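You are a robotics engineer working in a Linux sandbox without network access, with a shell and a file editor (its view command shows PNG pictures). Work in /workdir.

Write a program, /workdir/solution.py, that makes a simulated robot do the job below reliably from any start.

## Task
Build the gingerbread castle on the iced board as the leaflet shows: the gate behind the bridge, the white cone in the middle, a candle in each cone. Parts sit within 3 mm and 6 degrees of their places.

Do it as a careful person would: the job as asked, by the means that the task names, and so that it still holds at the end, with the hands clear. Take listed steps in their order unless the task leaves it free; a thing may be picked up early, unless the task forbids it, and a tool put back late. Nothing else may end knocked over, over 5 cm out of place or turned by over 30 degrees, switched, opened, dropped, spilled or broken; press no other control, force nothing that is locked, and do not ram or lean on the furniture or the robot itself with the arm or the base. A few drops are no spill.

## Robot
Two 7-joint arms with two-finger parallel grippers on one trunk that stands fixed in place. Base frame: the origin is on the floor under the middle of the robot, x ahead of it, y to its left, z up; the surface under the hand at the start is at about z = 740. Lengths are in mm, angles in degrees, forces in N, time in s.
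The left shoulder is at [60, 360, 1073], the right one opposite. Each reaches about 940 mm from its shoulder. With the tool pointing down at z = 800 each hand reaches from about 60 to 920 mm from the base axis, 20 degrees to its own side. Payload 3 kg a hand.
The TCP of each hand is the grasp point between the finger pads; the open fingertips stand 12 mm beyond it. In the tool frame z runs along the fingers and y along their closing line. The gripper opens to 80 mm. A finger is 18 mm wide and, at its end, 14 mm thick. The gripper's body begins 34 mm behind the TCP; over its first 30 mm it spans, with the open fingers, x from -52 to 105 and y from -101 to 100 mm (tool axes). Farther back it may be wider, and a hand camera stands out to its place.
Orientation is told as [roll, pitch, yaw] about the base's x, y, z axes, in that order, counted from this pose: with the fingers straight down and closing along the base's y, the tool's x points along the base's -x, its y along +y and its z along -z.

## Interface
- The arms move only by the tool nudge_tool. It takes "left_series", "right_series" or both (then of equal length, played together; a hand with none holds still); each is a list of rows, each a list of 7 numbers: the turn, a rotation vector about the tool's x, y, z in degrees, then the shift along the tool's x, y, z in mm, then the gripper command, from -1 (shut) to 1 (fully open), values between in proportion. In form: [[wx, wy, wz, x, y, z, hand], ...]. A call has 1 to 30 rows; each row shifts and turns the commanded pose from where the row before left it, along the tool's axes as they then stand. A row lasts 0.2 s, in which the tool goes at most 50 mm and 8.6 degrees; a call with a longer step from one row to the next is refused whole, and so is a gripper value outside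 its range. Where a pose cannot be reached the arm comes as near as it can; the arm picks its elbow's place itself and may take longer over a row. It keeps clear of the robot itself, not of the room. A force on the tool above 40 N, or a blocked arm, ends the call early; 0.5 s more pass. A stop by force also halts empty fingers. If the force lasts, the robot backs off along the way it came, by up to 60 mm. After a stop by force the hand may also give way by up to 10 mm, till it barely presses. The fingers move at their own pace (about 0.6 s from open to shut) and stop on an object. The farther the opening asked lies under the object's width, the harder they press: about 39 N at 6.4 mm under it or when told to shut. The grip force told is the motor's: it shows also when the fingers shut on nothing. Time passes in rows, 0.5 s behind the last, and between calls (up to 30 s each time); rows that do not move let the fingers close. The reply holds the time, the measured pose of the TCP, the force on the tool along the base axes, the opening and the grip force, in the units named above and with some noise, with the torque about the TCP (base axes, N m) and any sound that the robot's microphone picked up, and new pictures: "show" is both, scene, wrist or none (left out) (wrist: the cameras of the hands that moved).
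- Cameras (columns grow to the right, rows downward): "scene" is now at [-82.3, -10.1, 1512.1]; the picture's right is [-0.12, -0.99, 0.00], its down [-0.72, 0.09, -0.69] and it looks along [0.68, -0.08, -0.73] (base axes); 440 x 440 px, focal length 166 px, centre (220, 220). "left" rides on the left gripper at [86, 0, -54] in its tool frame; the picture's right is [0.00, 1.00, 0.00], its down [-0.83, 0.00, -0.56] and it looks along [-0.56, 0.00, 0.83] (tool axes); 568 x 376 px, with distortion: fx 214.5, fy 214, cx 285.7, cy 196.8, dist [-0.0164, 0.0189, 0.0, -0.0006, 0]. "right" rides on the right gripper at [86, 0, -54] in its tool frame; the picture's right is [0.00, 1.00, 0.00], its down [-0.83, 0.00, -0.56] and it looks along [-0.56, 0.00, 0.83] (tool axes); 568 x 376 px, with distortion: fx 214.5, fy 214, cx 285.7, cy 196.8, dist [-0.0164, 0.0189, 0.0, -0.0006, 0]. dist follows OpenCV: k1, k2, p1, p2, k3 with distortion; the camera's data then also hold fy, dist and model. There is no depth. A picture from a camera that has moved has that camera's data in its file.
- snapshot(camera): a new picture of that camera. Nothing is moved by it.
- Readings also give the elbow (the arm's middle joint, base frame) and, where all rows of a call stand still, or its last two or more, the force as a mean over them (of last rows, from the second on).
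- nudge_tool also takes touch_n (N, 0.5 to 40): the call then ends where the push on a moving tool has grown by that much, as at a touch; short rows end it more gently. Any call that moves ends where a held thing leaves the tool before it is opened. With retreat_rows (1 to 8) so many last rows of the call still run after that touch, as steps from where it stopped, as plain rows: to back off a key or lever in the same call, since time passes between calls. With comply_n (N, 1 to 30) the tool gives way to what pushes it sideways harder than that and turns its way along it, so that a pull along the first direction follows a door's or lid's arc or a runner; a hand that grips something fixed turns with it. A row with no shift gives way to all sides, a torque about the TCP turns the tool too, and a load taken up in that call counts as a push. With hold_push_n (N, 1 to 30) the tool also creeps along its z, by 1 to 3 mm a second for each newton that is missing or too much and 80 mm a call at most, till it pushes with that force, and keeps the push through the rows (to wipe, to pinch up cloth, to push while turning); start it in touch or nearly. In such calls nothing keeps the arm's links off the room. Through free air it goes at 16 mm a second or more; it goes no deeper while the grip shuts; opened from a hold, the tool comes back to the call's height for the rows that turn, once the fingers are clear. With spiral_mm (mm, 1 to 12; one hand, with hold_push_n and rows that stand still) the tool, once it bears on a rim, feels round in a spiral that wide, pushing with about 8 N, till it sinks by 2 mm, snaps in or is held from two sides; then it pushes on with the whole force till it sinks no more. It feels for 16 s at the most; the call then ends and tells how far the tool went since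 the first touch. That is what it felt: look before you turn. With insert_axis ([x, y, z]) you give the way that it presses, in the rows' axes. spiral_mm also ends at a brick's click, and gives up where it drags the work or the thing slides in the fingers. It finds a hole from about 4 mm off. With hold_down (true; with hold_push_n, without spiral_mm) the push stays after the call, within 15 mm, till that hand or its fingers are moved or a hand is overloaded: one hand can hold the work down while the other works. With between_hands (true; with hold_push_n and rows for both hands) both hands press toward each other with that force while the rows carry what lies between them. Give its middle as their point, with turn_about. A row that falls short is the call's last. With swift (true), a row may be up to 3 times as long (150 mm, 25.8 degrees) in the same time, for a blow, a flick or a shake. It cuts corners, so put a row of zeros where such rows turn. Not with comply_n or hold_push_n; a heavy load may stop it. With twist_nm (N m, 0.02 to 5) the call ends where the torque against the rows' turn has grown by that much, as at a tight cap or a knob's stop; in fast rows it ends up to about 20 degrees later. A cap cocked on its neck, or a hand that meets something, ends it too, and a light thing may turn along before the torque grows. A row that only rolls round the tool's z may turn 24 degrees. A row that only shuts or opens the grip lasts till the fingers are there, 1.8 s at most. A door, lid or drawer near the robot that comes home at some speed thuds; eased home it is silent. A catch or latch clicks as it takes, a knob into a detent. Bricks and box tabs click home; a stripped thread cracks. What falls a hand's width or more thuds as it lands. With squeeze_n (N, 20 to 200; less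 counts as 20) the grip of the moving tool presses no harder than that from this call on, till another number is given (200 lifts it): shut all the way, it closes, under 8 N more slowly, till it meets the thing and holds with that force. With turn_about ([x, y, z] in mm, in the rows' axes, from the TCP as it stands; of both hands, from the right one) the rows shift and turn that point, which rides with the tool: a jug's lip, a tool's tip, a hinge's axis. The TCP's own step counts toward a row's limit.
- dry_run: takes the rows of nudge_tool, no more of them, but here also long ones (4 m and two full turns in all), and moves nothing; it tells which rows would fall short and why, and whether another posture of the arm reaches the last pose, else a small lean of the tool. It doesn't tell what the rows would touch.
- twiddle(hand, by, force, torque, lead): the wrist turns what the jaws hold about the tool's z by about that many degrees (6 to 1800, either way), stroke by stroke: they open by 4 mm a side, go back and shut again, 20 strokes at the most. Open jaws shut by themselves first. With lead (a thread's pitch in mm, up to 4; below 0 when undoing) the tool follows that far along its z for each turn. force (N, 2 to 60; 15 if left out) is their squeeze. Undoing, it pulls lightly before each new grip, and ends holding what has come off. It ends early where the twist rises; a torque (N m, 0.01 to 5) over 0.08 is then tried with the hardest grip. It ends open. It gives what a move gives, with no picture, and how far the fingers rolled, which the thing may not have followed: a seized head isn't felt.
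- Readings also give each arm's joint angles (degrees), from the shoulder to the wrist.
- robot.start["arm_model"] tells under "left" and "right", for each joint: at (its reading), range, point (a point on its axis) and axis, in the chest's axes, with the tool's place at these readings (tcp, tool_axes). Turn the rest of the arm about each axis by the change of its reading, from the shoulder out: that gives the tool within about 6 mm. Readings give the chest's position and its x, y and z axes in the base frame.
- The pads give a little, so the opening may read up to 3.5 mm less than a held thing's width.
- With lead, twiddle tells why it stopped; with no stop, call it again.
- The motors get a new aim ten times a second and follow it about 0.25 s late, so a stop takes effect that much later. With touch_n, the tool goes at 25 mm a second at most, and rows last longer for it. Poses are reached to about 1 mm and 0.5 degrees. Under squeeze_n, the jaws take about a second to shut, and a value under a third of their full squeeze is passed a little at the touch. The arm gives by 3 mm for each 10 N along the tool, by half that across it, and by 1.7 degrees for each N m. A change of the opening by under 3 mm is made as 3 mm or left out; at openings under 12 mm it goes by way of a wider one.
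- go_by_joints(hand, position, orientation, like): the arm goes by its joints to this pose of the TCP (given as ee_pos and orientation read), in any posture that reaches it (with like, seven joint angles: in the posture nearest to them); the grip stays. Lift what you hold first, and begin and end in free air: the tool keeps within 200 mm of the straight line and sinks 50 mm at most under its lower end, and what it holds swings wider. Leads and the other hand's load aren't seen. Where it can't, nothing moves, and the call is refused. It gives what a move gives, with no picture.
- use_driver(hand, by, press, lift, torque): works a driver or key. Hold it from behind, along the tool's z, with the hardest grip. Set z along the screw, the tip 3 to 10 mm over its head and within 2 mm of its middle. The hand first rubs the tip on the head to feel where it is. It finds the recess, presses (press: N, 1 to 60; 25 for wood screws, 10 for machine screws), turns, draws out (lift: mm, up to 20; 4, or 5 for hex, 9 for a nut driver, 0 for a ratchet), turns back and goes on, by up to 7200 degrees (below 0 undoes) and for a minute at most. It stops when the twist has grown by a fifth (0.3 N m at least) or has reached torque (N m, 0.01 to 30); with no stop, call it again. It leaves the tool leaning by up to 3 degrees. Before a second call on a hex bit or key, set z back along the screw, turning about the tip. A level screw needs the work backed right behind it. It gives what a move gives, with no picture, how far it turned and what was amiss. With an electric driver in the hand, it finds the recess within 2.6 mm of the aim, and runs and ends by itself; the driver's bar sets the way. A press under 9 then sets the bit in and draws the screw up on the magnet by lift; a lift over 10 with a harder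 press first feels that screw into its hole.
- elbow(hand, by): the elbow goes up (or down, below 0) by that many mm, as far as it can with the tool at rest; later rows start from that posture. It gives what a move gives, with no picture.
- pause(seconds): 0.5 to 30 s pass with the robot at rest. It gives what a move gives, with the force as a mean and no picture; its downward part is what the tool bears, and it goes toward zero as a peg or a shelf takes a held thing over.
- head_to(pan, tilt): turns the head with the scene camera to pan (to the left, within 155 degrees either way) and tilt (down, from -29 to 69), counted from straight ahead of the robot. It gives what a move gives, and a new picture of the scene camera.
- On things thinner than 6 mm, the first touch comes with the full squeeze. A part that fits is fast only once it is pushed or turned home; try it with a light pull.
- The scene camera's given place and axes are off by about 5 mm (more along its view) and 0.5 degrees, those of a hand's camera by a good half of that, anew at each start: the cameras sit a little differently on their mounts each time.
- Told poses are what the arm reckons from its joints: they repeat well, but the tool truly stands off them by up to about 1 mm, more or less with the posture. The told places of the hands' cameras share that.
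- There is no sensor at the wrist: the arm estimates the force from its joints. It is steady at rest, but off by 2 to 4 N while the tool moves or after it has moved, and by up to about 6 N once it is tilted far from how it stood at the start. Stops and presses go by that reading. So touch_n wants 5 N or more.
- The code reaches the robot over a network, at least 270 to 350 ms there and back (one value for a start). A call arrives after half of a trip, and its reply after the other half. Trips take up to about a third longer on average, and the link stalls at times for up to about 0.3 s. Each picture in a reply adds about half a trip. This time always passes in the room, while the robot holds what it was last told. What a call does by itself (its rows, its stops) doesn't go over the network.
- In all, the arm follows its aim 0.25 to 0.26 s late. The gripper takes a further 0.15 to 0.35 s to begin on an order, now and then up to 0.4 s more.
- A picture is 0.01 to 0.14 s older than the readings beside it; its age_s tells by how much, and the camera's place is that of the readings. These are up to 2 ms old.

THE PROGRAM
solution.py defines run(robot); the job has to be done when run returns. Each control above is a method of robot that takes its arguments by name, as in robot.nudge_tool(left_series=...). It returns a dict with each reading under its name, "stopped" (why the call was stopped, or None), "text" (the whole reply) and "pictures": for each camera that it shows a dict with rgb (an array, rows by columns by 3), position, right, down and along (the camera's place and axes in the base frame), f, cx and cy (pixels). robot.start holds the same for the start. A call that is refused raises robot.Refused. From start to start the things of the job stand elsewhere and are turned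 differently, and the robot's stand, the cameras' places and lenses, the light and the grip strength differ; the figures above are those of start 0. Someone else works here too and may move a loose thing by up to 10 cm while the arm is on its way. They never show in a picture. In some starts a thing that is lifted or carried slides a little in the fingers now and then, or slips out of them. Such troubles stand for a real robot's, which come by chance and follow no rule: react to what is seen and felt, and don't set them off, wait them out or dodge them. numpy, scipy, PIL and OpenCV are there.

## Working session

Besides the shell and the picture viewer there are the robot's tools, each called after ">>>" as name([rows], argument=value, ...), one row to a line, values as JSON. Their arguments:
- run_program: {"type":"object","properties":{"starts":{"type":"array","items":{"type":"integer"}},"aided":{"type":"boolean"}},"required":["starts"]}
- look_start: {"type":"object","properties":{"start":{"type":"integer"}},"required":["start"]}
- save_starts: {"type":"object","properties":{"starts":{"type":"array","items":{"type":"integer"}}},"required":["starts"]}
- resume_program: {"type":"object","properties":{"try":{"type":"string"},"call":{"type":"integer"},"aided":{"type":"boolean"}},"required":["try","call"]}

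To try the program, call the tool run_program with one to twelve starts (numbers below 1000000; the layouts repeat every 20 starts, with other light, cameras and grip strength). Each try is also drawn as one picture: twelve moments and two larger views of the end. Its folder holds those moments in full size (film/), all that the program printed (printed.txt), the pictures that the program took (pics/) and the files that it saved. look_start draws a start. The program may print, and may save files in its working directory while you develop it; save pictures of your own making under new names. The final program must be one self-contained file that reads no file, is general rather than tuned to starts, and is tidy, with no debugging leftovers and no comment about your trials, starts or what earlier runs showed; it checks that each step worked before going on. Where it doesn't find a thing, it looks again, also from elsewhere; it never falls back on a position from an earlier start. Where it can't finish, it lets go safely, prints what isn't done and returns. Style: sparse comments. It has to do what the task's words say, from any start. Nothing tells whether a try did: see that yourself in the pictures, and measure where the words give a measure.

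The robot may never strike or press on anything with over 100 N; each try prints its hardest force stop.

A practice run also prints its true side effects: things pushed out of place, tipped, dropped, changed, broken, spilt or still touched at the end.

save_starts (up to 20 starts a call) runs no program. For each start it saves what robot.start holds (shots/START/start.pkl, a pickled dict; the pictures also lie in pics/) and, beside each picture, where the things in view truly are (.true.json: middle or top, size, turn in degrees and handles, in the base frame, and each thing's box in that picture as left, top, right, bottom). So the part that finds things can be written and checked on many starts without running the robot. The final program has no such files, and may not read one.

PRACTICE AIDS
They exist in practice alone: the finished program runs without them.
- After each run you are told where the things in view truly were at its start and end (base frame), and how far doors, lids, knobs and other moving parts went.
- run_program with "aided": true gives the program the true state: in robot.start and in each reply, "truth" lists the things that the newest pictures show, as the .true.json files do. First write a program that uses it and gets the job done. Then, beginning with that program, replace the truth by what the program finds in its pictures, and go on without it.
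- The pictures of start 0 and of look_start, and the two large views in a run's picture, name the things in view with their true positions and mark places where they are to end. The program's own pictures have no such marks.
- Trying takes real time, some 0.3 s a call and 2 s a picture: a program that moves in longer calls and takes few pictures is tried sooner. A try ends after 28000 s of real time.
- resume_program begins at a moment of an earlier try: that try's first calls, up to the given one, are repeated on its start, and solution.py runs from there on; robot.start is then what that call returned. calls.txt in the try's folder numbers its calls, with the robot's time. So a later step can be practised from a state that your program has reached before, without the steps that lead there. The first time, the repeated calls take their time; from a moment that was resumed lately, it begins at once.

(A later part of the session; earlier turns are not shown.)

>>> run_program(starts=[41,42,43,45,46,49,50,51,52,55,56,58], aided=true)

```text
start 41: the program ran to its end; ended at 1078 s after 534 calls; force stops 0; side effects: none; picture: runs/013_start41/film.png
truly, at the start (base frame, mm): iced cake board middle [601.0, -133.0, 749.0], turned -100.0 degrees; big gingerbread tower middle [674.0, 157.0, 800.0], turned -97.0 degrees; grooved gingerbread tower middle [686.0, 246.0, 790.0], turned -97.0 degrees; grooved gingerbread tower middle [663.0, 67.0, 790.0], turned -97.0 degrees; grooved gingerbread tower middle [606.0, 256.0, 790.0], turned -7.0 degrees; grooved gingerbread tower middle [583.0, 78.0, 790.0], turned 83.0 degrees; gingerbread gate panel middle [625.0, -442.0, 777.0], turned -91.0 degrees; gingerbread window panel middle [683.0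, -443.0, 777.0], turned -91.0 degrees; gingerbread window panel middle [567.0, -441.0, 777.0], turned -91.0 degrees; gingerbread window panel middle [509.0, -439.0, 777.0], turned -91.0 degrees; pink wafer cone middle [530.0, 266.0, 769.0], turned -97.0 degrees; birthday candle middle [444.0, -358.0, 772.0], turned -91.0 degrees; pink wafer cone middle [507.0, 87.0, 769.0], turned -97.0 degrees; birthday candle middle [444.0, -398.0, 772.0], turned -91.0 degrees; pink wafer cone middle [457.0, 275.0, 769.0], turned -97.0 degrees; birthday candle middle [443.0, -438.0, 772.0], turned -91.0 degrees
truly, at the end (base frame, mm): iced cake board middle [601.0, -133.0, 749.0], turned -100.0 degrees; big gingerbread tower middle [623.0, -137.0, 808.0], turned -101.0 degrees; grooved gingerbread tower middle [551.0, -187.0, 798.0], turned -11.0 degrees; grooved gingerbread tower middle [695.0, -87.0, 798.0], turned 170.0 degrees; grooved gingerbread tower middle [573.0, -65.0, 798.0], turned -100.0 degrees; grooved gingerbread tower middle [673.0, -209.0, 798.0], turned 80.0 degrees; gingerbread gate panel middle [562.0, -127.0, 791.0], turned -100.0 degrees; gingerbread window panel middle [684.0, -147.0, 791.0], turned -100.0 degrees; gingerbread window panel middle [633.0, -77.0, 791.0], turned 170.0 degrees; gingerbread window panel middle [612.0, -198.0, 791.0], turned 170.0 degrees; pink wafer cone middle [572.0, -65.0, 862.0], turned -153.0 degrees; birthday candle middle [572.0, -65.0, 901.0], turned -56.0 degrees; pink wafer cone middle [695.0, -87.0, 862.0], turned -122.0 degrees; birthday candle middle [673.0, -209.0, 901.0], turned -71.0 degrees; pink wafer cone middle [550.0, -187.0, 862.0], turned 98.0 degrees; birthday candle middle [551.0, -187.0, 901.0],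 turned -59.0 degrees
Setback: the bridge was not gripped.
The castle is built.
calls [477, 136] clock 1078.1 cpu 80

start 42: the program ran to its end; ended at 789 s after 351 calls; force stops 0; side effects: none; picture: runs/013_start42/film.png
truly, at the start (base frame, mm): iced cake board middle [648.0, -26.0, 749.0], turned -94.0 degrees; big gingerbread tower middle [725.0, 267.0, 800.0], turned -93.0 degrees; grooved gingerbread tower middle [729.0, 357.0, 790.0], turned -93.0 degrees; grooved gingerbread tower middle [720.0, 177.0, 790.0], turned -93.0 degrees; grooved gingerbread tower middle [649.0, 360.0, 790.0], turned -3.0 degrees; grooved gingerbread tower middle [641.0, 180.0, 790.0], turned 87.0 degrees; gingerbread gate panel middle [663.0, -311.0, 777.0], turned -90.0 degrees; gingerbread window panel middle [721.0, -310.0, 777.0], turned -90.0 degrees; gingerbread window panel middle [605.0, -311.0, 777.0], turned -90.0 degrees; gingerbread window panel middle [547.0, -312.0, 777.0], turned -90.0 degrees; pink wafer cone middle [572.0, 364.0, 769.0], turned -93.0 degrees; birthday candle middle [481.0, -232.0, 772.0], turned -90.0 degrees; pink wafer cone middle [564.0, 184.0, 769.0], turned -93.0 degrees; birthday candle middle [481.0, -272.0, 772.0], turned -90.0 degrees; pink wafer cone middle [499.0, 367.0, 769.0], turned -93.0 degrees; birthday candle middle [481.0, -312.0, 772.0], turned -90.0 degrees
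truly, at the end (base frame, mm): iced cake board middle [648.0, -26.0, 749.0], turned -94.0 degrees; big gingerbread tower middle [671.0, -28.0, 808.0], turned -94.0 degrees; grooved gingerbread tower middle [737.0, 29.0, 798.0], turned 176.0 degrees; grooved gingerbread tower middle [613.0, 38.0, 798.0], turned -94.0 degrees; grooved gingerbread tower middle [604.0, -85.0, 798.0], turned -4.0 degrees; grooved gingerbread tower middle [728.0, -94.0, 798.0], turned 86.0 degrees; gingerbread gate panel middle [663.0, -311.0, 777.0], turned -90.0 degrees; gingerbread window panel middle [665.0, -89.0, 791.0], turned 176.0 degrees; gingerbread window panel middle [675.0, 34.0, 791.0], turned 176.0 degrees; gingerbread window panel middle [732.0, -32.0, 791.0], turned -95.0 degrees; pink wafer cone middle [572.0, 364.0, 769.0], turned -93.0 degrees; birthday candle middle [481.0, -232.0, 772.0], turned -90.0 degrees; pink wafer cone middle [564.0, 184.0, 769.0], turned -93.0 degrees; birthday candle middle [481.0, -272.0, 772.0], turned -90.0 degrees; pink wafer cone middle [499.0, 367.0, 769.0], turned -93.0 degrees; birthday candle middle [481.0, -312.0, 772.0], turned -90.0 degrees
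Setback: the left arm was stopped: stopped in row 4 (left hand): the held thing left the tool; the commanded pose is now the measured one.
Setback: the wall has slipped out of the hand.
Setback: not found: wall.
Setback: not found: wall.
Setback: not found: wall.
Setback: not found: wall.
Setback: not found: wall.
Not done, not in place: 1 x gate, 1 x wall, 1 x bridge, 4 x pink cone, 1 x white cone, 5 x candle
calls [310, 110] clock 789.2 cpu 39

start 43: the program ran to its end; ended at 1033 s after 509 calls; force stops 0; side effects: none; picture: runs/013_start43/film.png
truly, at the start (base frame, mm): iced cake board middle [612.0, -91.0, 749.0], turned -170.0 degrees; big gingerbread tower middle [678.0, 227.0, 800.0], turned -87.0 degrees; grooved gingerbread tower middle [674.0, 316.0, 790.0], turned -87.0 degrees; grooved gingerbread tower middle [682.0, 137.0, 790.0], turned -87.0 degrees; grooved gingerbread tower middle [594.0, 313.0, 790.0], turned 3.0 degrees; grooved gingerbread tower middle [602.0, 133.0, 790.0], turned 93.0 degrees; gingerbread gate panel middle [626.0, -425.0, 777.0], turned -98.0 degrees; gingerbread window panel middle [684.0, -433.0, 777.0], turned -98.0 degrees; gingerbread window panel middle [569.0, -417.0, 777.0], turned -98.0 degrees; gingerbread window panel middle [511.0, -409.0, 777.0], turned -98.0 degrees; pink wafer cone middle [517.0, 309.0, 769.0], turned -87.0 degrees; birthday candle middle [457.0, -321.0, 772.0], turned -98.0 degrees; pink wafer cone middle [525.0, 129.0, 769.0], turned -87.0 degrees; birthday candle middle [452.0, -361.0, 772.0], turned -98.0 degrees; pink wafer cone middle [444.0, 306.0, 769.0], turned -87.0 degrees; birthday candle middle [446.0, -400.0, 772.0], turned -98.0 degrees
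truly, at the end (base frame, mm): iced cake board middle [612.0, -91.0, 749.0], turned -170.0 degrees; big gingerbread tower middle [615.0, -112.0, 808.0], turned -80.0 degrees; grooved gingerbread tower middle [666.0, -41.0, 798.0], turned -170.0 degrees; grooved gingerbread tower middle [544.0, -61.0, 798.0], turned -80.0 degrees; grooved gingerbread tower middle [565.0, -184.0, 798.0], turned 10.0 degrees; grooved gingerbread tower middle [687.0, -163.0, 798.0], turned 99.0 degrees; gingerbread gate panel middle [606.0, -50.0, 791.0], turned -170.0 degrees; gingerbread window panel middle [626.0, -173.0, 791.0], turned -170.0 degrees; gingerbread window panel middle [555.0, -124.0, 791.0], turned -80.0 degrees; gingerbread window panel middle [677.0, -103.0, 791.0], turned -81.0 degrees; pink wafer cone middle [565.0, -184.0, 862.0], turned -152.0 degrees; birthday candle middle [544.0, -62.0, 901.0], turned -75.0 degrees; pink wafer cone middle [687.0, -163.0, 862.0], turned -107.0 degrees; birthday candle middle [687.0, -163.0, 901.0], turned -75.0 degrees; pink wafer cone middle [544.0, -62.0, 862.0], turned -125.0 degrees; birthday candle middle [616.0, -112.0, 921.0], turned -75.0 degrees
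Setback: the white cone is not where it was.
The castle is built.
calls [466, 134] clock 1032.5 cpu 73

start 45: the program ran to its end; ended at 371 s after 146 calls; force stops 0; side effects: none; picture: runs/013_start45/film.png
truly, at the start (base frame, mm): iced cake board middle [616.0, -130.0, 749.0], turned -84.0 degrees; big gingerbread tower middle [725.0, 188.0, 800.0], turned -83.0 degrees; grooved gingerbread tower middle [714.0, 278.0, 790.0], turned -83.0 degrees; grooved gingerbread tower middle [735.0, 99.0, 790.0], turned -83.0 degrees; grooved gingerbread tower middle [635.0, 268.0, 790.0], turned 7.0 degrees; grooved gingerbread tower middle [656.0, 90.0, 790.0], turned 97.0 degrees; gingerbread gate panel middle [691.0, -430.0, 777.0], turned -88.0 degrees; gingerbread window panel middle [749.0, -429.0, 777.0], turned -88.0 degrees; gingerbread window panel middle [633.0, -432.0, 777.0], turned -88.0 degrees; gingerbread window panel middle [575.0, -434.0, 777.0], turned -88.0 degrees; pink wafer cone middle [558.0, 259.0, 769.0], turned -83.0 degrees; birthday candle middle [506.0, -356.0, 772.0], turned -88.0 degrees; pink wafer cone middle [579.0, 81.0, 769.0], turned -83.0 degrees; birthday candle middle [508.0, -396.0, 772.0], turned -88.0 degrees; pink wafer cone middle [486.0, 251.0, 769.0], turned -83.0 degrees; birthday candle middle [509.0, -436.0, 772.0], turned -88.0 degrees
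truly, at the end (base frame, mm): iced cake board middle [616.0, -130.0, 749.0], turned -84.0 degrees; big gingerbread tower middle [725.0, 188.0, 800.0], turned -83.0 degrees; grooved gingerbread tower middle [714.0, 278.0, 790.0], turned -83.0 degrees; grooved gingerbread tower middle [735.0, 99.0, 790.0], turned -83.0 degrees; grooved gingerbread tower middle [635.0, 268.0, 790.0], turned 7.0 degrees; grooved gingerbread tower middle [656.0, 90.0, 790.0], turned 97.0 degrees; gingerbread gate panel middle [691.0, -430.0, 777.0], turned -88.0 degrees; gingerbread window panel middle [749.0, -429.0, 777.0], turned -88.0 degrees; gingerbread window panel middle [633.0, -432.0, 777.0], turned -88.0 degrees; gingerbread window panel middle [575.0, -434.0, 777.0], turned -88.0 degrees; pink wafer cone middle [558.0, 259.0, 769.0], turned -83.0 degrees; birthday candle middle [506.0, -356.0, 772.0], turned -88.0 degrees; pink wafer cone middle [579.0, 81.0, 769.0], turned -83.0 degrees; birthday candle middle [508.0, -396.0, 772.0], turned -88.0 degrees; pink wafer cone middle [486.0, 251.0, 769.0], turned -83.0 degrees; birthday candle middle [509.0, -436.0, 772.0], turned -88.0 degrees
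Setback: not found: keep.
Setback: not found: keep.
Setback: not found: keep.
Setback: not found: keep.
Setback: not found: keep.
Not done, not in place: 1 x keep, 4 x tower, 1 x gate, 3 x wall, 1 x bridge, 4 x pink cone, 1 x white cone, 5 x candle
calls [129, 58] clock 371.2 cpu 26

start 46: the program ran to its end; ended at 1160 s after 569 calls; force stops 0; side effects: none; picture: runs/013_start46/film.png
truly, at the start (base frame, mm): iced cake board middle [548.0, -28.0, 749.0], turned -105.0 degrees; big gingerbread tower middle [637.0, 297.0, 800.0], turned -87.0 degrees; grooved gingerbread tower middle [631.0, 387.0, 790.0], turned -87.0 degrees; grooved gingerbread tower middle [642.0, 207.0, 790.0], turned -87.0 degrees; grooved gingerbread tower middle [552.0, 382.0, 790.0], turned 3.0 degrees; grooved gingerbread tower middle [562.0, 202.0, 790.0], turned 93.0 degrees; gingerbread gate panel middle [594.0, -412.0, 777.0], turned -93.0 degrees; gingerbread window panel middle [651.0, -415.0, 777.0], turned -93.0 degrees; gingerbread window panel middle [536.0, -409.0, 777.0], turned -93.0 degrees; gingerbread window panel middle [478.0, -407.0, 777.0], turned -93.0 degrees; pink wafer cone middle [475.0, 378.0, 769.0], turned -87.0 degrees; pink wafer cone middle [486.0, 198.0, 769.0], turned -87.0 degrees; pink wafer cone middle [402.0, 373.0, 769.0], turned -87.0 degrees; pink wafer cone middle [407.0, 283.0, 769.0], turned -87.0 degrees; white wafer cone middle [480.0, 288.0, 769.0], turned -87.0 degrees; chocolate bridge middle [557.0, 292.0, 752.0], turned -87.0 degrees
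truly, at the end (base frame, mm): iced cake board middle [547.0, -27.0, 749.0], turned -105.0 degrees; big gingerbread tower middle [568.0, -33.0, 808.0], turned -104.0 degrees; grooved gingerbread tower middle [644.0, 11.0, 798.0], turned 165.0 degrees; grooved gingerbread tower middle [524.0, 43.0, 798.0], turned -105.0 degrees; grooved gingerbread tower middle [493.0, -78.0, 798.0], turned -14.0 degrees; grooved gingerbread tower middle [613.0, -108.0, 798.0], turned 76.0 degrees; gingerbread gate panel middle [508.0, -17.0, 791.0], turned -105.0 degrees; gingerbread window panel middle [629.0, -48.0, 791.0], turned -104.0 degrees; gingerbread window panel middle [584.0, 27.0, 791.0], turned -15.0 degrees; gingerbread window panel middle [554.0, -93.0, 791.0], turned 166.0 degrees; pink wafer cone middle [524.0, 42.0, 862.0], turned -131.0 degrees; birthday candle middle [612.0, -108.0, 901.0], turned -63.0 degrees; pink wafer cone middle [644.0, 10.0, 862.0], turned -117.0 degrees; birthday candle middle [524.0, 42.0, 901.0], turned -49.0 degrees; pink wafer cone middle [493.0, -77.0, 862.0], turned 124.0 degrees; birthday candle middle [568.0, -34.0, 921.0], turned -61.0 degrees
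Setback: the bridge is not seen in the hand.
Setback: a candle does not sit right.
The castle is built.
calls [507, 143] clock 1160.1 cpu 86

start 49: the program ran to its end; ended at 1192 s after 591 calls; force stops 0; side effects: none; picture: runs/013_start49/film.png
truly, at the start (base frame, mm): iced cake board middle [603.0, -8.0, 749.0], turned -93.0 degrees; big gingerbread tower middle [673.0, 290.0, 800.0], turned -87.0 degrees; grooved gingerbread tower middle [669.0, 380.0, 790.0], turned -87.0 degrees; grooved gingerbread tower middle [677.0, 200.0, 790.0], turned -87.0 degrees; grooved gingerbread tower middle [589.0, 376.0, 790.0], turned 3.0 degrees; grooved gingerbread tower middle [597.0, 197.0, 790.0], turned 93.0 degrees; gingerbread gate panel middle [679.0, -374.0, 777.0], turned -88.0 degrees; gingerbread window panel middle [737.0, -372.0, 777.0], turned -88.0 degrees; gingerbread window panel middle [621.0, -376.0, 777.0], turned -88.0 degrees; gingerbread window panel middle [563.0, -378.0, 777.0], turned -88.0 degrees; pink wafer cone middle [512.0, 373.0, 769.0], turned -87.0 degrees; birthday candle middle [495.0, -300.0, 772.0], turned -88.0 degrees; pink wafer cone middle [521.0, 193.0, 769.0], turned -87.0 degrees; birthday candle middle [496.0, -340.0, 772.0], turned -88.0 degrees; pink wafer cone middle [439.0, 370.0, 769.0], turned -87.0 degrees; birthday candle middle [497.0, -380.0, 772.0], turned -88.0 degrees
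truly, at the end (base frame, mm): iced cake board middle [602.0, -8.0, 749.0], turned -93.0 degrees; big gingerbread tower middle [624.0, -9.0, 808.0], turned -93.0 degrees; grooved gingerbread tower middle [690.0, 50.0, 798.0], turned 177.0 degrees; grooved gingerbread tower middle [566.0, 57.0, 798.0], turned -93.0 degrees; grooved gingerbread tower middle [683.0, -74.0, 798.0], turned 87.0 degrees; grooved gingerbread tower middle [560.0, -68.0, 798.0], turned -3.0 degrees; gingerbread gate panel middle [563.0, -5.0, 791.0], turned -93.0 degrees; gingerbread window panel middle [686.0, -12.0, 791.0], turned -93.0 degrees; gingerbread window panel middle [627.0, 53.0, 791.0], turned 177.0 degrees; gingerbread window panel middle [621.0, -71.0, 791.0], turned 177.0 degrees; pink wafer cone middle [566.0, 57.0, 862.0], turned -100.0 degrees; birthday candle middle [566.0, 57.0, 901.0], turned -66.0 degrees; pink wafer cone middle [682.0, -74.0, 862.0], turned -121.0 degrees; birthday candle middle [689.0, 49.0, 901.0], turned -61.0 degrees; pink wafer cone middle [690.0, 49.0, 862.0], turned -123.0 degrees; pink wafer cone middle [560.0, -67.0, 862.0], turned -136.0 degrees
Setback: the pink cone is not where it was.
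Setback: a candle does not sit right.
Setback: a candle does not sit right.
The castle is built.
calls [536, 155] clock 1192.0 cpu 97

start 50: the program ran to its end; ended at 1039 s after 507 calls; force stops 0; side effects: none; picture: runs/013_start50/film.png
truly, at the start (base frame, mm): iced cake board middle [626.0, -12.0, 749.0], turned -90.0 degrees; big gingerbread tower middle [728.0, 288.0, 800.0], turned -99.0 degrees; grooved gingerbread tower middle [743.0, 377.0, 790.0], turned -99.0 degrees; grooved gingerbread tower middle [713.0, 200.0, 790.0], turned -99.0 degrees; grooved gingerbread tower middle [664.0, 390.0, 790.0], turned -9.0 degrees; grooved gingerbread tower middle [634.0, 213.0, 790.0], turned 81.0 degrees; gingerbread gate panel middle [690.0, -351.0, 777.0], turned -88.0 degrees; gingerbread window panel middle [748.0, -349.0, 777.0], turned -88.0 degrees; gingerbread window panel middle [632.0, -354.0, 777.0], turned -88.0 degrees; gingerbread window panel middle [574.0, -356.0, 777.0], turned -88.0 degrees; pink wafer cone middle [588.0, 403.0, 769.0], turned -99.0 degrees; birthday candle middle [505.0, -278.0, 772.0], turned -88.0 degrees; pink wafer cone middle [558.0, 226.0, 769.0], turned -99.0 degrees; birthday candle middle [506.0, -318.0, 772.0], turned -88.0 degrees; pink wafer cone middle [516.0, 415.0, 769.0], turned -99.0 degrees; birthday candle middle [508.0, -358.0, 772.0], turned -88.0 degrees
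truly, at the end (base frame, mm): iced cake board middle [626.0, -12.0, 749.0], turned -90.0 degrees; big gingerbread tower middle [648.0, -12.0, 808.0], turned -180.0 degrees; grooved gingerbread tower middle [710.0, 50.0, 798.0], turned -179.0 degrees; grooved gingerbread tower middle [586.0, 50.0, 798.0], turned -90.0 degrees; grooved gingerbread tower middle [586.0, -74.0, 798.0], turned 0.0 degrees; grooved gingerbread tower middle [710.0, -75.0, 798.0], turned 90.0 degrees; gingerbread gate panel middle [585.0, -12.0, 791.0], turned -90.0 degrees; gingerbread window panel middle [710.0, -12.0, 791.0], turned -90.0 degrees; gingerbread window panel middle [649.0, 50.0, 791.0], turned 180.0 degrees; gingerbread window panel middle [648.0, -75.0, 791.0], turned 180.0 degrees; pink wafer cone middle [586.0, -74.0, 862.0], turned -144.0 degrees; birthday candle middle [586.0, 49.0, 901.0], turned -56.0 degrees; pink wafer cone middle [710.0, 51.0, 862.0], turned -114.0 degrees; birthday candle middle [648.0, -12.0, 921.0], turned -56.0 degrees; pink wafer cone middle [586.0, 49.0, 862.0], turned 120.0 degrees; birthday candle middle [710.0, 51.0, 901.0], turned -58.0 degrees
The castle is built.
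calls [457, 130] clock 1039.2 cpu 71

start 51: the program ran to its end; ended at 1204 s after 577 calls; force stops 0; side effects: none; picture: runs/013_start51/film.png
truly, at the start (base frame, mm): iced cake board middle [602.0, -86.0, 749.0], turned -101.0 degrees; big gingerbread tower middle [672.0, 211.0, 800.0], turned -88.0 degrees; grooved gingerbread tower middle [669.0, 301.0, 790.0], turned -88.0 degrees; grooved gingerbread tower middle [675.0, 121.0, 790.0], turned -88.0 degrees; grooved gingerbread tower middle [589.0, 298.0, 790.0], turned 2.0 degrees; grooved gingerbread tower middle [595.0, 118.0, 790.0], turned 92.0 degrees; gingerbread gate panel middle [620.0, -405.0, 777.0], turned -94.0 degrees; gingerbread window panel middle [678.0, -409.0, 777.0], turned -94.0 degrees; gingerbread window panel middle [562.0, -401.0, 777.0], turned -94.0 degrees; gingerbread window panel middle [505.0, -396.0, 777.0], turned -94.0 degrees; pink wafer cone middle [512.0, 295.0, 769.0], turned -88.0 degrees; birthday candle middle [445.0, -311.0, 772.0], turned -94.0 degrees; pink wafer cone middle [518.0, 115.0, 769.0], turned -88.0 degrees; birthday candle middle [442.0, -351.0, 772.0], turned -94.0 degrees; pink wafer cone middle [439.0, 293.0, 769.0], turned -88.0 degrees; birthday candle middle [439.0, -391.0, 772.0], turned -94.0 degrees
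truly, at the end (base frame, mm): iced cake board middle [602.0, -86.0, 749.0], turned -101.0 degrees; big gingerbread tower middle [623.0, -90.0, 808.0], turned -101.0 degrees; grooved gingerbread tower middle [551.0, -140.0, 798.0], turned -11.0 degrees; grooved gingerbread tower middle [672.0, -163.0, 798.0], turned 79.0 degrees; grooved gingerbread tower middle [574.0, -18.0, 798.0], turned -101.0 degrees; grooved gingerbread tower middle [696.0, -41.0, 798.0], turned 169.0 degrees; gingerbread gate panel middle [563.0, -79.0, 791.0], turned -101.0 degrees; gingerbread window panel middle [636.0, -29.0, 791.0], turned 169.0 degrees; gingerbread window panel middle [611.0, -151.0, 791.0], turned 169.0 degrees; gingerbread window panel middle [683.0, -102.0, 791.0], turned -101.0 degrees; pink wafer cone middle [551.0, -139.0, 862.0], turned -100.0 degrees; birthday candle middle [623.0, -91.0, 921.0], turned -80.0 degrees; pink wafer cone middle [696.0, -41.0, 862.0], turned -99.0 degrees; birthday candle middle [673.0, -162.0, 901.0], turned -77.0 degrees; pink wafer cone middle [574.0, -17.0, 862.0], turned -113.0 degrees; birthday candle middle [551.0, -139.0, 901.0], turned -77.0 degrees
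Setback: the pink cone is not where it was.
Setback: a candle does not sit right.
Setback: a candle does not sit right.
The castle is built.
calls [523, 152] clock 1204.1 cpu 95

start 52: the program ran to its end; ended at 1032 s after 494 calls; force stops 0; side effects: none; picture: runs/013_start52/film.png
truly, at the start (base frame, mm): iced cake board middle [589.0, 13.0, 749.0], turned -83.0 degrees; big gingerbread tower middle [671.0, 332.0, 800.0], turned -87.0 degrees; grooved gingerbread tower middle [666.0, 422.0, 790.0], turned -87.0 degrees; grooved gingerbread tower middle [676.0, 242.0, 790.0], turned -87.0 degrees; grooved gingerbread tower middle [586.0, 417.0, 790.0], turned 3.0 degrees; grooved gingerbread tower middle [596.0, 238.0, 790.0], turned 93.0 degrees; gingerbread gate panel middle [633.0, -268.0, 777.0], turned -92.0 degrees; gingerbread window panel middle [691.0, -269.0, 777.0], turned -92.0 degrees; gingerbread window panel middle [575.0, -266.0, 777.0], turned -92.0 degrees; gingerbread window panel middle [517.0, -265.0, 777.0], turned -92.0 degrees; pink wafer cone middle [509.0, 413.0, 769.0], turned -87.0 degrees; birthday candle middle [453.0, -183.0, 772.0], turned -92.0 degrees; pink wafer cone middle [519.0, 233.0, 769.0], turned -87.0 degrees; birthday candle middle [452.0, -223.0, 772.0], turned -92.0 degrees; pink wafer cone middle [436.0, 409.0, 769.0], turned -87.0 degrees; birthday candle middle [451.0, -263.0, 772.0], turned -92.0 degrees
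truly, at the end (base frame, mm): iced cake board middle [589.0, 13.0, 749.0], turned -83.0 degrees; big gingerbread tower middle [611.0, 16.0, 808.0], turned -82.0 degrees; grooved gingerbread tower middle [664.0, 85.0, 798.0], turned -172.0 degrees; grooved gingerbread tower middle [541.0, 69.0, 798.0], turned -81.0 degrees; grooved gingerbread tower middle [558.0, -54.0, 798.0], turned 8.0 degrees; grooved gingerbread tower middle [681.0, -38.0, 798.0], turned 98.0 degrees; gingerbread gate panel middle [550.0, 7.0, 791.0], turned -82.0 degrees; gingerbread window panel middle [603.0, 78.0, 791.0], turned -173.0 degrees; gingerbread window panel middle [619.0, -46.0, 791.0], turned -173.0 degrees; gingerbread window panel middle [672.0, 23.0, 791.0], turned -82.0 degrees; pink wafer cone middle [557.0, -54.0, 862.0], turned -109.0 degrees; birthday candle middle [541.0, 70.0, 901.0], turned -71.0 degrees; pink wafer cone middle [680.0, -37.0, 862.0], turned -109.0 degrees; birthday candle middle [557.0, -54.0, 901.0], turned -72.0 degrees; pink wafer cone middle [665.0, 85.0, 862.0], turned -110.0 degrees; birthday candle middle [680.0, -38.0, 901.0], turned -71.0 degrees
The castle is built.
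calls [455, 130] clock 1032.3 cpu 73

start 55: the program ran to its end; ended at 1036 s after 491 calls; force stops 0; side effects: none; picture: runs/013_start55/film.png
truly, at the start (base frame, mm): iced cake board middle [639.0, -81.0, 749.0], turned -101.0 degrees; big gingerbread tower middle [742.0, 240.0, 800.0], turned -87.0 degrees; grooved gingerbread tower middle [738.0, 330.0, 790.0], turned -87.0 degrees; grooved gingerbread tower middle [746.0, 150.0, 790.0], turned -87.0 degrees; grooved gingerbread tower middle [658.0, 326.0, 790.0], turned 3.0 degrees; grooved gingerbread tower middle [666.0, 146.0, 790.0], turned 93.0 degrees; gingerbread gate panel middle [723.0, -422.0, 777.0], turned -90.0 degrees; gingerbread window panel middle [781.0, -422.0, 777.0], turned -90.0 degrees; gingerbread window panel middle [665.0, -422.0, 777.0], turned -90.0 degrees; gingerbread window panel middle [607.0, -422.0, 777.0], turned -90.0 degrees; pink wafer cone middle [581.0, 323.0, 769.0], turned -87.0 degrees; birthday candle middle [541.0, -342.0, 772.0], turned -90.0 degrees; pink wafer cone middle [589.0, 143.0, 769.0], turned -87.0 degrees; birthday candle middle [541.0, -382.0, 772.0], turned -90.0 degrees; pink wafer cone middle [508.0, 319.0, 769.0], turned -87.0 degrees; birthday candle middle [541.0, -422.0, 772.0], turned -90.0 degrees
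truly, at the end (base frame, mm): iced cake board middle [639.0, -81.0, 749.0], turned -101.0 degrees; big gingerbread tower middle [660.0, -84.0, 808.0], turned -101.0 degrees; grooved gingerbread tower middle [709.0, -157.0, 798.0], turned 79.0 degrees; grooved gingerbread tower middle [610.0, -12.0, 798.0], turned -101.0 degrees; grooved gingerbread tower middle [588.0, -134.0, 798.0], turned -10.0 degrees; grooved gingerbread tower middle [733.0, -36.0, 798.0], turned 169.0 degrees; gingerbread gate panel middle [598.0, -73.0, 791.0], turned -101.0 degrees; gingerbread window panel middle [721.0, -97.0, 791.0], turned -100.0 degrees; gingerbread window panel middle [670.0, -24.0, 791.0], turned 169.0 degrees; gingerbread window panel middle [649.0, -145.0, 791.0], turned 169.0 degrees; pink wafer cone middle [610.0, -13.0, 862.0], turned -128.0 degrees; pink wafer cone middle [732.0, -35.0, 862.0], turned -113.0 degrees; birthday candle middle [610.0, -13.0, 901.0], turned -56.0 degrees; pink wafer cone middle [587.0, -134.0, 862.0], turned -128.0 degrees; pink wafer cone middle [709.0, -157.0, 862.0], turned -83.0 degrees; birthday candle middle [709.0, -157.0, 901.0], turned -70.0 degrees
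The castle is built.
calls [453, 130] clock 1035.7 cpu 71

start 56: the program ran to its end; ended at 676 s after 327 calls; force stops 0; side effects: none; picture: runs/013_start56/film.png
truly, at the start (base frame, mm): iced cake board middle [500.0, 10.0, 749.0], turned -85.0 degrees; big gingerbread tower middle [647.0, 354.0, 800.0], turned -90.0 degrees; grooved gingerbread tower middle [648.0, 444.0, 790.0], turned -90.0 degrees; grooved gingerbread tower middle [647.0, 264.0, 790.0], turned -90.0 degrees; grooved gingerbread tower middle [568.0, 445.0, 790.0], turned 0.0 degrees; grooved gingerbread tower middle [567.0, 265.0, 790.0], turned 90.0 degrees; gingerbread gate panel middle [578.0, -275.0, 777.0], turned -87.0 degrees; gingerbread window panel middle [636.0, -271.0, 777.0], turned -87.0 degrees; gingerbread window panel middle [520.0, -278.0, 777.0], turned -87.0 degrees; gingerbread window panel middle [462.0, -281.0, 777.0], turned -87.0 degrees; pink wafer cone middle [491.0, 445.0, 769.0], turned -90.0 degrees; pink wafer cone middle [490.0, 265.0, 769.0], turned -90.0 degrees; pink wafer cone middle [418.0, 446.0, 769.0], turned -90.0 degrees; pink wafer cone middle [417.0, 356.0, 769.0], turned -90.0 degrees; white wafer cone middle [490.0, 355.0, 769.0], turned -90.0 degrees; chocolate bridge middle [567.0, 355.0, 752.0], turned -90.0 degrees
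truly, at the end (base frame, mm): iced cake board middle [500.0, 10.0, 749.0], turned -85.0 degrees; big gingerbread tower middle [522.0, 11.0, 808.0], turned -85.0 degrees; grooved gingerbread tower middle [579.0, 79.0, 798.0], turned -175.0 degrees; grooved gingerbread tower middle [455.0, 68.0, 798.0], turned -85.0 degrees; grooved gingerbread tower middle [466.0, -55.0, 798.0], turned 4.0 degrees; grooved gingerbread tower middle [589.0, -45.0, 798.0], turned 95.0 degrees; gingerbread gate panel middle [461.0, 6.0, 791.0], turned -85.0 degrees; gingerbread window panel middle [517.0, 74.0, 791.0], turned -175.0 degrees; gingerbread window panel middle [528.0, -51.0, 791.0], turned -175.0 degrees; gingerbread window panel middle [583.0, 17.0, 791.0], turned -85.0 degrees; pink wafer cone middle [491.0, 445.0, 769.0], turned -90.0 degrees; birthday candle middle [392.0, -205.0, 772.0], turned -87.0 degrees; pink wafer cone middle [579.0, 79.0, 862.0], turned -100.0 degrees; birthday candle middle [394.0, -245.0, 772.0], turned -87.0 degrees; pink wafer cone middle [589.0, -45.0, 862.0], turned -145.0 degrees; birthday candle middle [397.0, -285.0, 772.0], turned -87.0 degrees
Setback: the hand met something on its way to the pink cone.
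Setback: a place to look at is out of reach.
Setback: a place to look at is out of reach.
Setback: a place to look at is out of reach.
Setback: a place to look at is out of reach.
Setback: a place to look at is out of reach.
Not done, not in place: 2 x pink cone, 1 x white cone, 5 x candle
calls [294, 86] clock 676.3 cpu 46

start 58: the program ran to its end; ended at 723 s after 324 calls; force stops 0; side effects: none; picture: runs/013_start58/film.png
truly, at the start (base frame, mm): iced cake board middle [629.0, -83.0, 749.0], turned -79.0 degrees; big gingerbread tower middle [721.0, 230.0, 800.0], turned -84.0 degrees; grooved gingerbread tower middle [712.0, 320.0, 790.0], turned -84.0 degrees; grooved gingerbread tower middle [731.0, 141.0, 790.0], turned -84.0 degrees; grooved gingerbread tower middle [633.0, 311.0, 790.0], turned 6.0 degrees; grooved gingerbread tower middle [651.0, 132.0, 790.0], turned 96.0 degrees; gingerbread gate panel middle [679.0, -370.0, 777.0], turned -91.0 degrees; gingerbread window panel middle [737.0, -371.0, 777.0], turned -91.0 degrees; gingerbread window panel middle [621.0, -369.0, 777.0], turned -91.0 degrees; gingerbread window panel middle [563.0, -368.0, 777.0], turned -91.0 degrees; pink wafer cone middle [556.0, 303.0, 769.0], turned -84.0 degrees; birthday candle middle [499.0, -286.0, 772.0], turned -91.0 degrees; pink wafer cone middle [575.0, 124.0, 769.0], turned -84.0 degrees; birthday candle middle [498.0, -326.0, 772.0], turned -91.0 degrees; pink wafer cone middle [483.0, 296.0, 769.0], turned -84.0 degrees; birthday candle middle [497.0, -366.0, 772.0], turned -91.0 degrees
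truly, at the end (base frame, mm): iced cake board middle [629.0, -83.0, 749.0], turned -79.0 degrees; big gingerbread tower middle [650.0, -78.0, 808.0], turned -79.0 degrees; grooved gingerbread tower middle [700.0, -6.0, 798.0], turned -169.0 degrees; grooved gingerbread tower middle [578.0, -30.0, 798.0], turned -79.0 degrees; grooved gingerbread tower middle [601.0, -151.0, 798.0], turned 11.0 degrees; grooved gingerbread tower middle [723.0, -128.0, 798.0], turned 100.0 degrees; gingerbread gate panel middle [679.0, -370.0, 777.0], turned -91.0 degrees; gingerbread window panel middle [640.0, -18.0, 791.0], turned -169.0 degrees; gingerbread window panel middle [711.0, -68.0, 791.0], turned -79.0 degrees; gingerbread window panel middle [662.0, -139.0, 791.0], turned -169.0 degrees; pink wafer cone middle [556.0, 303.0, 769.0], turned -84.0 degrees; birthday candle middle [499.0, -286.0, 772.0], turned -91.0 degrees; pink wafer cone middle [575.0, 124.0, 769.0], turned -84.0 degrees; birthday candle middle [498.0, -326.0, 772.0], turned -91.0 degrees; pink wafer cone middle [483.0, 296.0, 769.0], turned -84.0 degrees; birthday candle middle [497.0, -366.0, 772.0], turned -91.0 degrees
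Setback: the wall has slipped out of the hand.
Setback: not found: wall.
Setback: not found: wall.
Setback: not found: wall.
Setback: not found: wall.
Setback: not found: wall.
Not done, not in place: 1 x gate, 1 x wall, 1 x bridge, 4 x pink cone, 1 x white cone, 5 x candle
calls [293, 104] clock 723.2 cpu 37
```

```bash
cd /workdir; python3 dev/err.py 013; for s in 41 42 43 45 46 49 50 51 52 55 56 58; do echo "== $s"; grep -E "TROUBLE|SLIP|SLID|ASKEW|GONE" runs/013_start$s/log.txt | cut -c1-230 | head -12; done
```

```text
013_start41 K0.6 0.8 0.5 0.6 0.9 G1.0 0.2 0.6 1.3 B0.1 0.4 0.8 0.4 0.7 W? 0.4 0.2 0.4 ? ?
013_start42 K1.3 1.0 0.6 0.8 1.4 G? 0.7 0.2 0.8 B? ? ? ? ? W? ? ? ? ? ?
013_start43 K1.2 0.5 1.5 0.9 0.8 G1.9 0.6 0.9 1.1 B0.1 0.2 0.4 0.7 0.6 W? ? 0.4 ? 0.6 0.7
013_start45 K? ? ? ? ? G? ? ? ? B? ? ? ? ? W? ? ? ? ? ?
013_start46 K0.6 0.7 1.7 1.2 0.6 G0.5 1.8 1.1 0.4 B? 1.3 0.8 0.6 1.2 W19.0 1.3 0.8 0.6 ? 1.3
013_start49 K0.5 1.3 1.3 0.7 1.1 G1.3 0.3 0.4 0.3 B? 1.2 1.4 0.7 1.0 W? 1.2 ? 0.7 0.5 ?
013_start50 K0.5 0.5 0.5 1.1 0.5 G1.0 1.0 0.0 1.0 B? 1.0 0.0 ? 1.0 W? 1.0 ? ? 1.0 0.0
013_start51 K0.8 0.9 0.9 0.8 0.6 G0.7 0.8 1.5 0.7 B? 0.8 0.2 ? 0.3 W? ? 0.2 1.0 ? 1.0
013_start52 K0.6 1.1 1.4 1.2 1.0 G1.3 0.6 0.4 0.8 B0.8 0.8 0.6 1.3 0.3 W0.4 0.8 0.6 0.3 ? ?
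013_start55 K1.4 1.7 0.6 1.2 0.6 G1.8 1.1 0.5 2.4 B0.3 1.6 0.9 1.1 1.7 W1.3 1.6 0.9 1.1 1.7 ?
013_start56 K1.0 0.6 0.7 0.8 0.9 G1.0 1.3 0.8 0.6 B1.0 ? ? 0.6 0.7 W? ? ? ? ? ?
013_start58 K1.1 0.6 0.9 0.6 0.6 G? 0.8 1.1 1.2 B? ? ? ? ? W? ? ? ? ? ?
== 41
TROUBLE the bridge was not gripped call 258
    SLID pink cone [-1.   0.2  1.5 -0.3  0.2 -0. ]
    SLID candle [ 0.8  0.   0.7  0.1 -1.3  0. ]
    SLID candle [ 1.5  0.1  0.1  0.1 -1.6  0. ]
    SLID candle [ 0.1  0.   1.5  0.  -0.9 -0. ]
== 42
TROUBLE the left arm was stopped: stopped in row 4 (left hand): the held thing left the tool; the commanded pose is now the measured one call 113
    SLID wall [  1.3  -0.  -18.9  -0.1  -1.1  -0.1]
TROUBLE the wall has slipped out of the hand call 227
    SLIP call 227 [666.5 -89.4 926.8] [ 0.   1.7 -4.2] t=483 stopped in row 2 (right hand): the held thing left the tool; the commanded pose is now the measured one []
TROUBLE not found: wall call 255
TROUBLE not found: wall call 280
TROUBLE not found: wall call 304
TROUBLE not found: wall call 326
TROUBLE not found: wall call 350
== 43
    SLID bridge [ 0.3 -1.1 -1.7 -5.8 -0.1  0.1]
TROUBLE the white cone is not where it was call 364
    SLID candle [ 1.  -0.   0.5  0.  -1.1 -0. ]
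== 45
TROUBLE not found: keep call 57
TROUBLE not found: keep call 79
TROUBLE not found: keep call 101
TROUBLE not found: keep call 123
TROUBLE not found: keep call 145
== 46
    SLID bridge [ 0.1 -1.2 -1.  -5.  -0.   0.1]
TROUBLE the bridge is not seen in the hand call 266
  ASKEW 19 candle [-1.5  1.  16.  -0.3 -5.2  0. ] T(d[-1.9 -2.4 -0.2] yaw-62 tilt5)
    SLID candle [  3.5  -0.1 -19.5  -0.1  -3.   -0. ]
== 49
    SLID bridge [ 0.   0.9 -5.   0.1  0.  -0. ]
    SLID bridge [-0.2  0.1  3.2 -0.6  0.  -0.1]
TROUBLE the pink cone is not where it was call 300
    SLID pink cone [-1.1 -0.  -2.1 -0.  -0.  -0. ]
    SLID candle [ 0.9 -0.   1.  -0.1 -1.3 -0. ]
    SLID candle [ 1.1 -0.   0.4 -0.1 -1.1 -0. ]
  ASKEW 17 candle [-0.3  0.9 12.  -4.  -2.4  0. ] T(d[-2.2  0.4 -0.3] yaw-62 tilt5)
  ASKEW 15 candle [-0.2  0.9 15.9 -5.4  0.4 -0. ] T(d[-2.3 -0.3 -0.4] yaw-60 tilt5)
    SLID candle [  1.6  -0.  -11.8  -0.   -1.8   0. ]
    SLID candle [ -1.6   0.1 -13.7   0.1   1.6   0. ]
== 50
    SLID bridge [ 0.1  1.3 -0.2  2.6  0.   0. ]
== 51
    SLID bridge [-0.1 -0.3 -3.5 -2.   0.  -0.1]
TROUBLE the pink cone is not where it was call 328
    SLID white cone [-1.  -0.   1.7 -0.1 -0.3 -0. ]
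    SLID candle [ -0.4   0.1 -21.4   0.    0.3   0. ]
  ASKEW 19 candle [-0.4 -0.2 -0.4 -1.8 -4.5  0. ] T(d[-1.3 -1.8 -0.3] yaw-81 tilt5)
  ASKEW 19 candle [-1.  -0.3 13.  -0.2 -5.2 -0. ] T(d[-1.2 -1.7 -0.3] yaw-82 tilt5)
    SLID candle [  3.1   0.  -16.2  -0.   -3.   -0. ]
== 52
    SLID candle [ 1.8  0.1 -0.1  0.1 -2.2 -0. ]
    SLID candle [ 1.5  0.1  0.4  0.1 -2.3  0. ]
== 55
== 56
TROUBLE the hand met something on its way to the pink cone call 326
TROUBLE a place to look at is out of reach call 326
TROUBLE a place to look at is out of reach call 326
TROUBLE a place to look at is out of reach call 326
TROUBLE a place to look at is out of reach call 326
TROUBLE a place to look at is out of reach call 326
== 58
    SLID wall [  0.9   0.1 -18.5   0.   -0.7  -0.1]
TROUBLE the wall has slipped out of the hand call 206
    SLIP call 206 [639.9 -17.9 934. ] [ 0.   0.5 10.5] t=429 stopped in row 6 (right hand): the held thing left the tool; the commanded pose is now the measured one []
TROUBLE not found: wall call 234
TROUBLE not found: wall call 256
TROUBLE not found: wall call 278
TROUBLE not found: wall call 300
TROUBLE not found: wall call 323
```

```bash
cd /workdir && echo == 41; grep -n -B16 -A22 "was not gripped" runs/013_start41/log.txt | cut -c1-200; echo == 42;  grep -n -B12 -A16 "left the tool; the commanded pose is now the measured one call 113" runs/013_start42/log.txt | cut -c1-200
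```

```text
== 41
203-    near err [ 0.   0.3 -0.6] [ 0.2 -0.1  0. ]
204-    feel False err [-0.2 -0.5  0.2] [-0.2 -0.1  0. ] F [-0.1, -0.2, 1.0]
205-  look 63 right [ 562.1 -125.4  856.1] [ 0.3 -0.2 79.9] open 14.9 t=481 elb [ 235. -290. 1340.]
206-      fit board [ 0.2 -0.2  0.6  0.   0.1  0. ] q0.64 n678 sd [0.1 0.1 0.1 0.  0.1 0. ] T(d[-0.5 -0.6 -0.6] yaw-100 tilt0)
207-  look 64 right [ 562.8 -160.3  978.4] [-0.1 -0.1 21.6] open 80.0 t=487 elb [ 164. -319. 1380.]
208-  look 65 right [ 621.3 -170.3  988.2] [ 0.1 10.2 86.8] open 80.0 t=492 elb [ 211. -307. 1357.]
209-  look 66 right [ 598.1 -112.6  987.4] [  0.   10.  -43.2] open 80.0 t=497 elb [ 206. -294. 1357.]
210-      fit board [-0.2  0.2  0.3  0.   0.  -0. ] q0.70 n2683 sd [0.1 0.1 0.1 0.1 0.1 0. ] T(d[-0.8 -0.8 -0.3] yaw-100 tilt0)
211-PLAN 9 bridge left direct cost 17.5 grasp 20 [-20.   -7.5] [-20.  -10.1] short 3.6 0.9s
212-  look 67 left [594.9 167.9 822.4] [  0.  -20.   -7.3] open 47.0 t=512 elb [ 248.  261. 1321.]
213-      fit bridge [ 0.2 -0.2 -0.8 -0.   0.   0.1] q0.71 n89 sd [0.2 0.4 0.3 0.  0.  0.5] 
214-      fit bridge [ 0.3 -0.2 -0.9 -0.   0.   0.1] q0.72 n89 sd [0.2 0.6 0.4 0.  0.  0.5] 
215-    feel False err [ 0.2  0.5 -0.1] [0.2 0.  0.4] F [-1.3, -0.1, 1.0]
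216-  look 68 left [594.  167.4 761.1] [ -0.1 -20.   -7.8] open 47.0 t=516 elb [ 284.  246. 1282.]
217-      fit bridge [0. 0. 0. 0. 0. 0.] q0.00 n0 sd [0.5 0.5 0.5 0.  0.  0.7] 
218-      fit bridge [0. 0. 0. 0. 0. 0.] q0.00 n0 sd [3.  3.  0.6 0.  0.  1.5] 
219:TROUBLE the bridge was not gripped call 258
220-  look 69 left [495.5 202.5 953.1] [  0.1  -5.1 -19.5] open 80.0 t=526 elb [ 108.  347. 1396.]
221-  look 70 left [592.5 174.8 959.6] [ -0.1  19.9 -80.1] open 80.0 t=530 elb [ 210.  287. 1354.]
222-  look 71 left [562.  139.1 955. ] [ 0.2  9.9 40.2] open 80.0 t=536 elb [ 186.  296. 1368.]
223-  search 0.9s [('bridge', 601, 93, 744, 83, 0)] unsure []
224-PLAN 9 bridge left direct cost 18.7 grasp 20 [ -20.  -186.7] [-20.  -10.1] short 3.6 1.2s
225-  look 72 left [601.9  94.1 821.4] [   0.1  -20.1 -186.9] open 47.0 t=552 elb [ 300.  252. 1266.]
226-      fit bridge [-0.4 -0.1 -0.6 -0.  -0.  -0.2] q0.73 n89 sd [0.1 0.4 0.3 0.  0.  0.4] 
227-      fit bridge [-0.5  0.2 -0.9 -0.  -0.  -0.2] q0.77 n89 sd [0.1 0.5 0.4 0.  0.  0.5] 
228-    feel False err [-0.1 -0.   0.5] [-0.1 -0.2 -0. ] F [-0.8, -0.4, -1.1]
229-  look 73 left [601.8  93.5 761.9] [   0.1  -20.2 -186.9] open 47.0 t=556 elb [ 318.  240. 1234.]
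230-      fit bridge [-0.1  0.1 -1.  -0.  -0.   0. ] q0.52 n85 sd [0.1 0.4 0.1 0.  0.  0.5] 
231-      fit bridge [-0.2  0.6 -1.1 -0.  -0.   0. ] q0.55 n85 sd [0.1 0.6 0.2 0.  0.  0.5] 
232-  look 74 left [ 534.2 -120.7  919.7] [  0.6 -20.4 -10.5] open 29.0 t=570 elb [ 173.  174. 1316.]
233-      fit bridge [ 0.2  0.1 -0.1 -0.3  0.   0.1] q0.41 n61 sd [0.3 0.4 0.2 0.4 0.6 0.5] 
234-      fit board [ 0.4 -1.  -0.9  0.   0.1 -0.3] q0.73 n665 sd [0.1 0.1 0.2 0.1 0.1 0.1] T(d[ 0.3 -0.7  0.9] yaw-100 tilt0)
235-    feel False err [ 0.1  0.5 -0.6] [-0.1  0.3 -0.2] F [-1.8, -0.3, -0.2]
236-  look 75 left [ 532.8 -119.4  788.3] [  0.1 -19.9 -10.2] open 29.0 t=576 elb [ 206.  127. 1250.]
237-      fit bridge [-0.1  0.   0.1 -0.  -0.  -0. ] q0.22 n61 sd [0.3 0.4 0.4 0.4 0.6 0.5] 
238-      fit board [ 0.2 -0.6 -0.8  0.   0.  -0. ] q0.56 n279 sd [0.1 0.1 0.1 0.1 0.1 0.1] T(d[ 0.9 -0.6  0.8] yaw-100 tilt0)
239-    feel False err [-0.5  0.   0.1] [ 0.1 -0.1  0.3] F [0.2, -0.5, -0.8]
240-    near err [ 0.7 -0.4  0.4] [-0.1 -0.1 -0.1]
241-    feel False err [-0.1 -0.1 -0. ] [-0.1 -0.2 -0.2] F [0.3, -0.9, -1.0]
== 42
80-    feel False err [0.5 0.6 1.8] [ 0.2  0.  -0.4] F [1.0, -1.4, 2.2]
81-  look 30 right [727.4 -92.7 877.3] [ -0.3 -10.2  -4.2] open 50.0 t=231 elb [ 310. -278. 1267.]
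82-      fit board [-0.1  0.1  0.4  0.  -0.  -0.1] q0.78 n326 sd [0.1 0.1 0.1 0.1 0.1 0.1] T(d[-0.7 -1.3 -0.4] yaw-94 tilt0)
83-PLAN 1 tower left direct cost 0.5 grasp 0 [  0.  -92.5] [ -0.  -94.7] short 0.0 0.1s
84-  look 31 left [720.  176.6 867.8] [ -0.2  -0.2 -92.5] open 58.0 t=241 elb [ 303.  271. 1272.]
85-      fit tower [ 0.1 -0.2  0.   0.   0.  -0.1] q0.66 n134 sd [0.3 0.1 0.3 0.  0.  0.5] T(d[-0.6  0.1 -0.5] yaw-93 tilt0)
86-      fit tower [ 0.2 -0.2 -0.1  0.  -0.  -0.2] q0.66 n134 sd [0.4 0.1 0.4 0.  0.  0.7] T(d[-0.5  0.1 -0.4] yaw-93 tilt0)
87-    feel False err [0.1 0.8 0.1] [ 0.2  0.3 -0.1] F [-1.9, -0.7, 2.0]
88-  look 32 left [720.7 177.7 807.2] [ -0.2   0.3 -92.5] open 58.0 t=246 elb [ 323.  265. 1242.]
89-      fit tower [-0.1  0.  -0.2  0.  -0.  -0.2] q0.67 n105 sd [0.3 0.1 0.2 0.  0.  0.5] T(d[-0.6 -0.  -0.3] yaw-93 tilt0)
90-      fit tower [-0.1 -0.  -0.2  0.  -0.  -0.4] q0.68 n105 sd [0.3 0.1 0.2 0.  0.  0.7] T(d[-0.6 -0.  -0.3] yaw-93 tilt0)
91-    stop left stopped in row 4 (left hand): the held thing left the tool [] [-0.7, 0.5, -2.2] t=252 [719.9 177.8 920.5] open 23.0
92:TROUBLE the left arm was stopped: stopped in row 4 (left hand): the held thing left the tool; the commanded pose is now the measured one call 113
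93-  look 33 left [618.8 205.  953. ] [  0.1  -4.8 -15.6] open 79.9 t=259 elb [ 198.  314. 1365.]
94-  look 34 left [717.4 184.7 959.2] [  0.1  20.1 -75.4] open 79.9 t=264 elb [ 298.  271. 1279.]
95-  look 35 left [689.9 147.6 955.5] [-0.1 10.2 44.5] open 79.9 t=270 elb [ 272.  273. 1306.]
96-  search 0.5s [('tower', 720, 179, 744, -92, 0)] unsure []
97-PLAN 1 tower left direct cost 0.0 grasp 0 [  0.  -92.3] [ -0.  -94.7] short 0.0 0.1s
98-  look 36 left [720.8 178.5 867.9] [  0.2  -0.1 -92.3] open 59.0 t=279 elb [ 309.  293. 1274.]
99-      fit tower [-0.1 -0.1 -0.1  0.  -0.  -0.2] q0.70 n134 sd [0.3 0.1 0.3 0.  0.  0.5] T(d[ 0.2 -0.2 -0.4] yaw-92 tilt0)
100-      fit tower [-0.1 -0.1 -0.1  0.  -0.  -0.4] q0.70 n134 sd [0.4 0.1 0.4 0.  0.  0.6] T(d[ 0.2 -0.3 -0.4] yaw-92 tilt0)
101-    feel False err [-0.   0.5  0.8] [-0.3 -0.1 -0.2] F [0.3, -0.5, 0.8]
102-  look 37 left [720.8 179.7 807.9] [  0.3  -0.1 -92.3] open 59.0 t=283 elb [ 328.  285. 1245.]
103-      fit tower [ 0.1 -0.   0.2  0.   0.  -0.1] q0.70 n106 sd [0.3 0.1 0.2 0.  0.  0.5] T(d[ 0.2 -0.2 -0.6] yaw-92 tilt0)
104-      fit tower [ 0.1 -0.   0.2  0.  -0.  -0.3] q0.69 n106 sd [0.3 0.1 0.2 0.  0.  0.6] T(d[ 0.2 -0.1 -0.6] yaw-92 tilt0)
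105-  look 38 left [613.6  40.7 966.3] [ -0.2   0.  -94.9] open 36.0 t=293 elb [ 232.  271. 1336.]
106-      fit tower [ 0.2  0.  -0.   0.  -0.   0.1] q0.82 n101 sd [0.2 0.2 0.2 0.2 0.2 0.4] T(d[-0.5 -0.   0.1] yaw-95 tilt0)
107-      fit board [ 1.2  0.2  0.1 -0.   0.   0.3] q0.83 n457 sd [0.2 0.1 0.2 0.1 0.1 0.1] T(d[-0.8  0.  -0.1] yaw-94 tilt0)
108-    feel False err [-0.6  0.8 -0.2] [-0.2  0.2 -0. ] F [-0.1, -0.7, -1.0]
```

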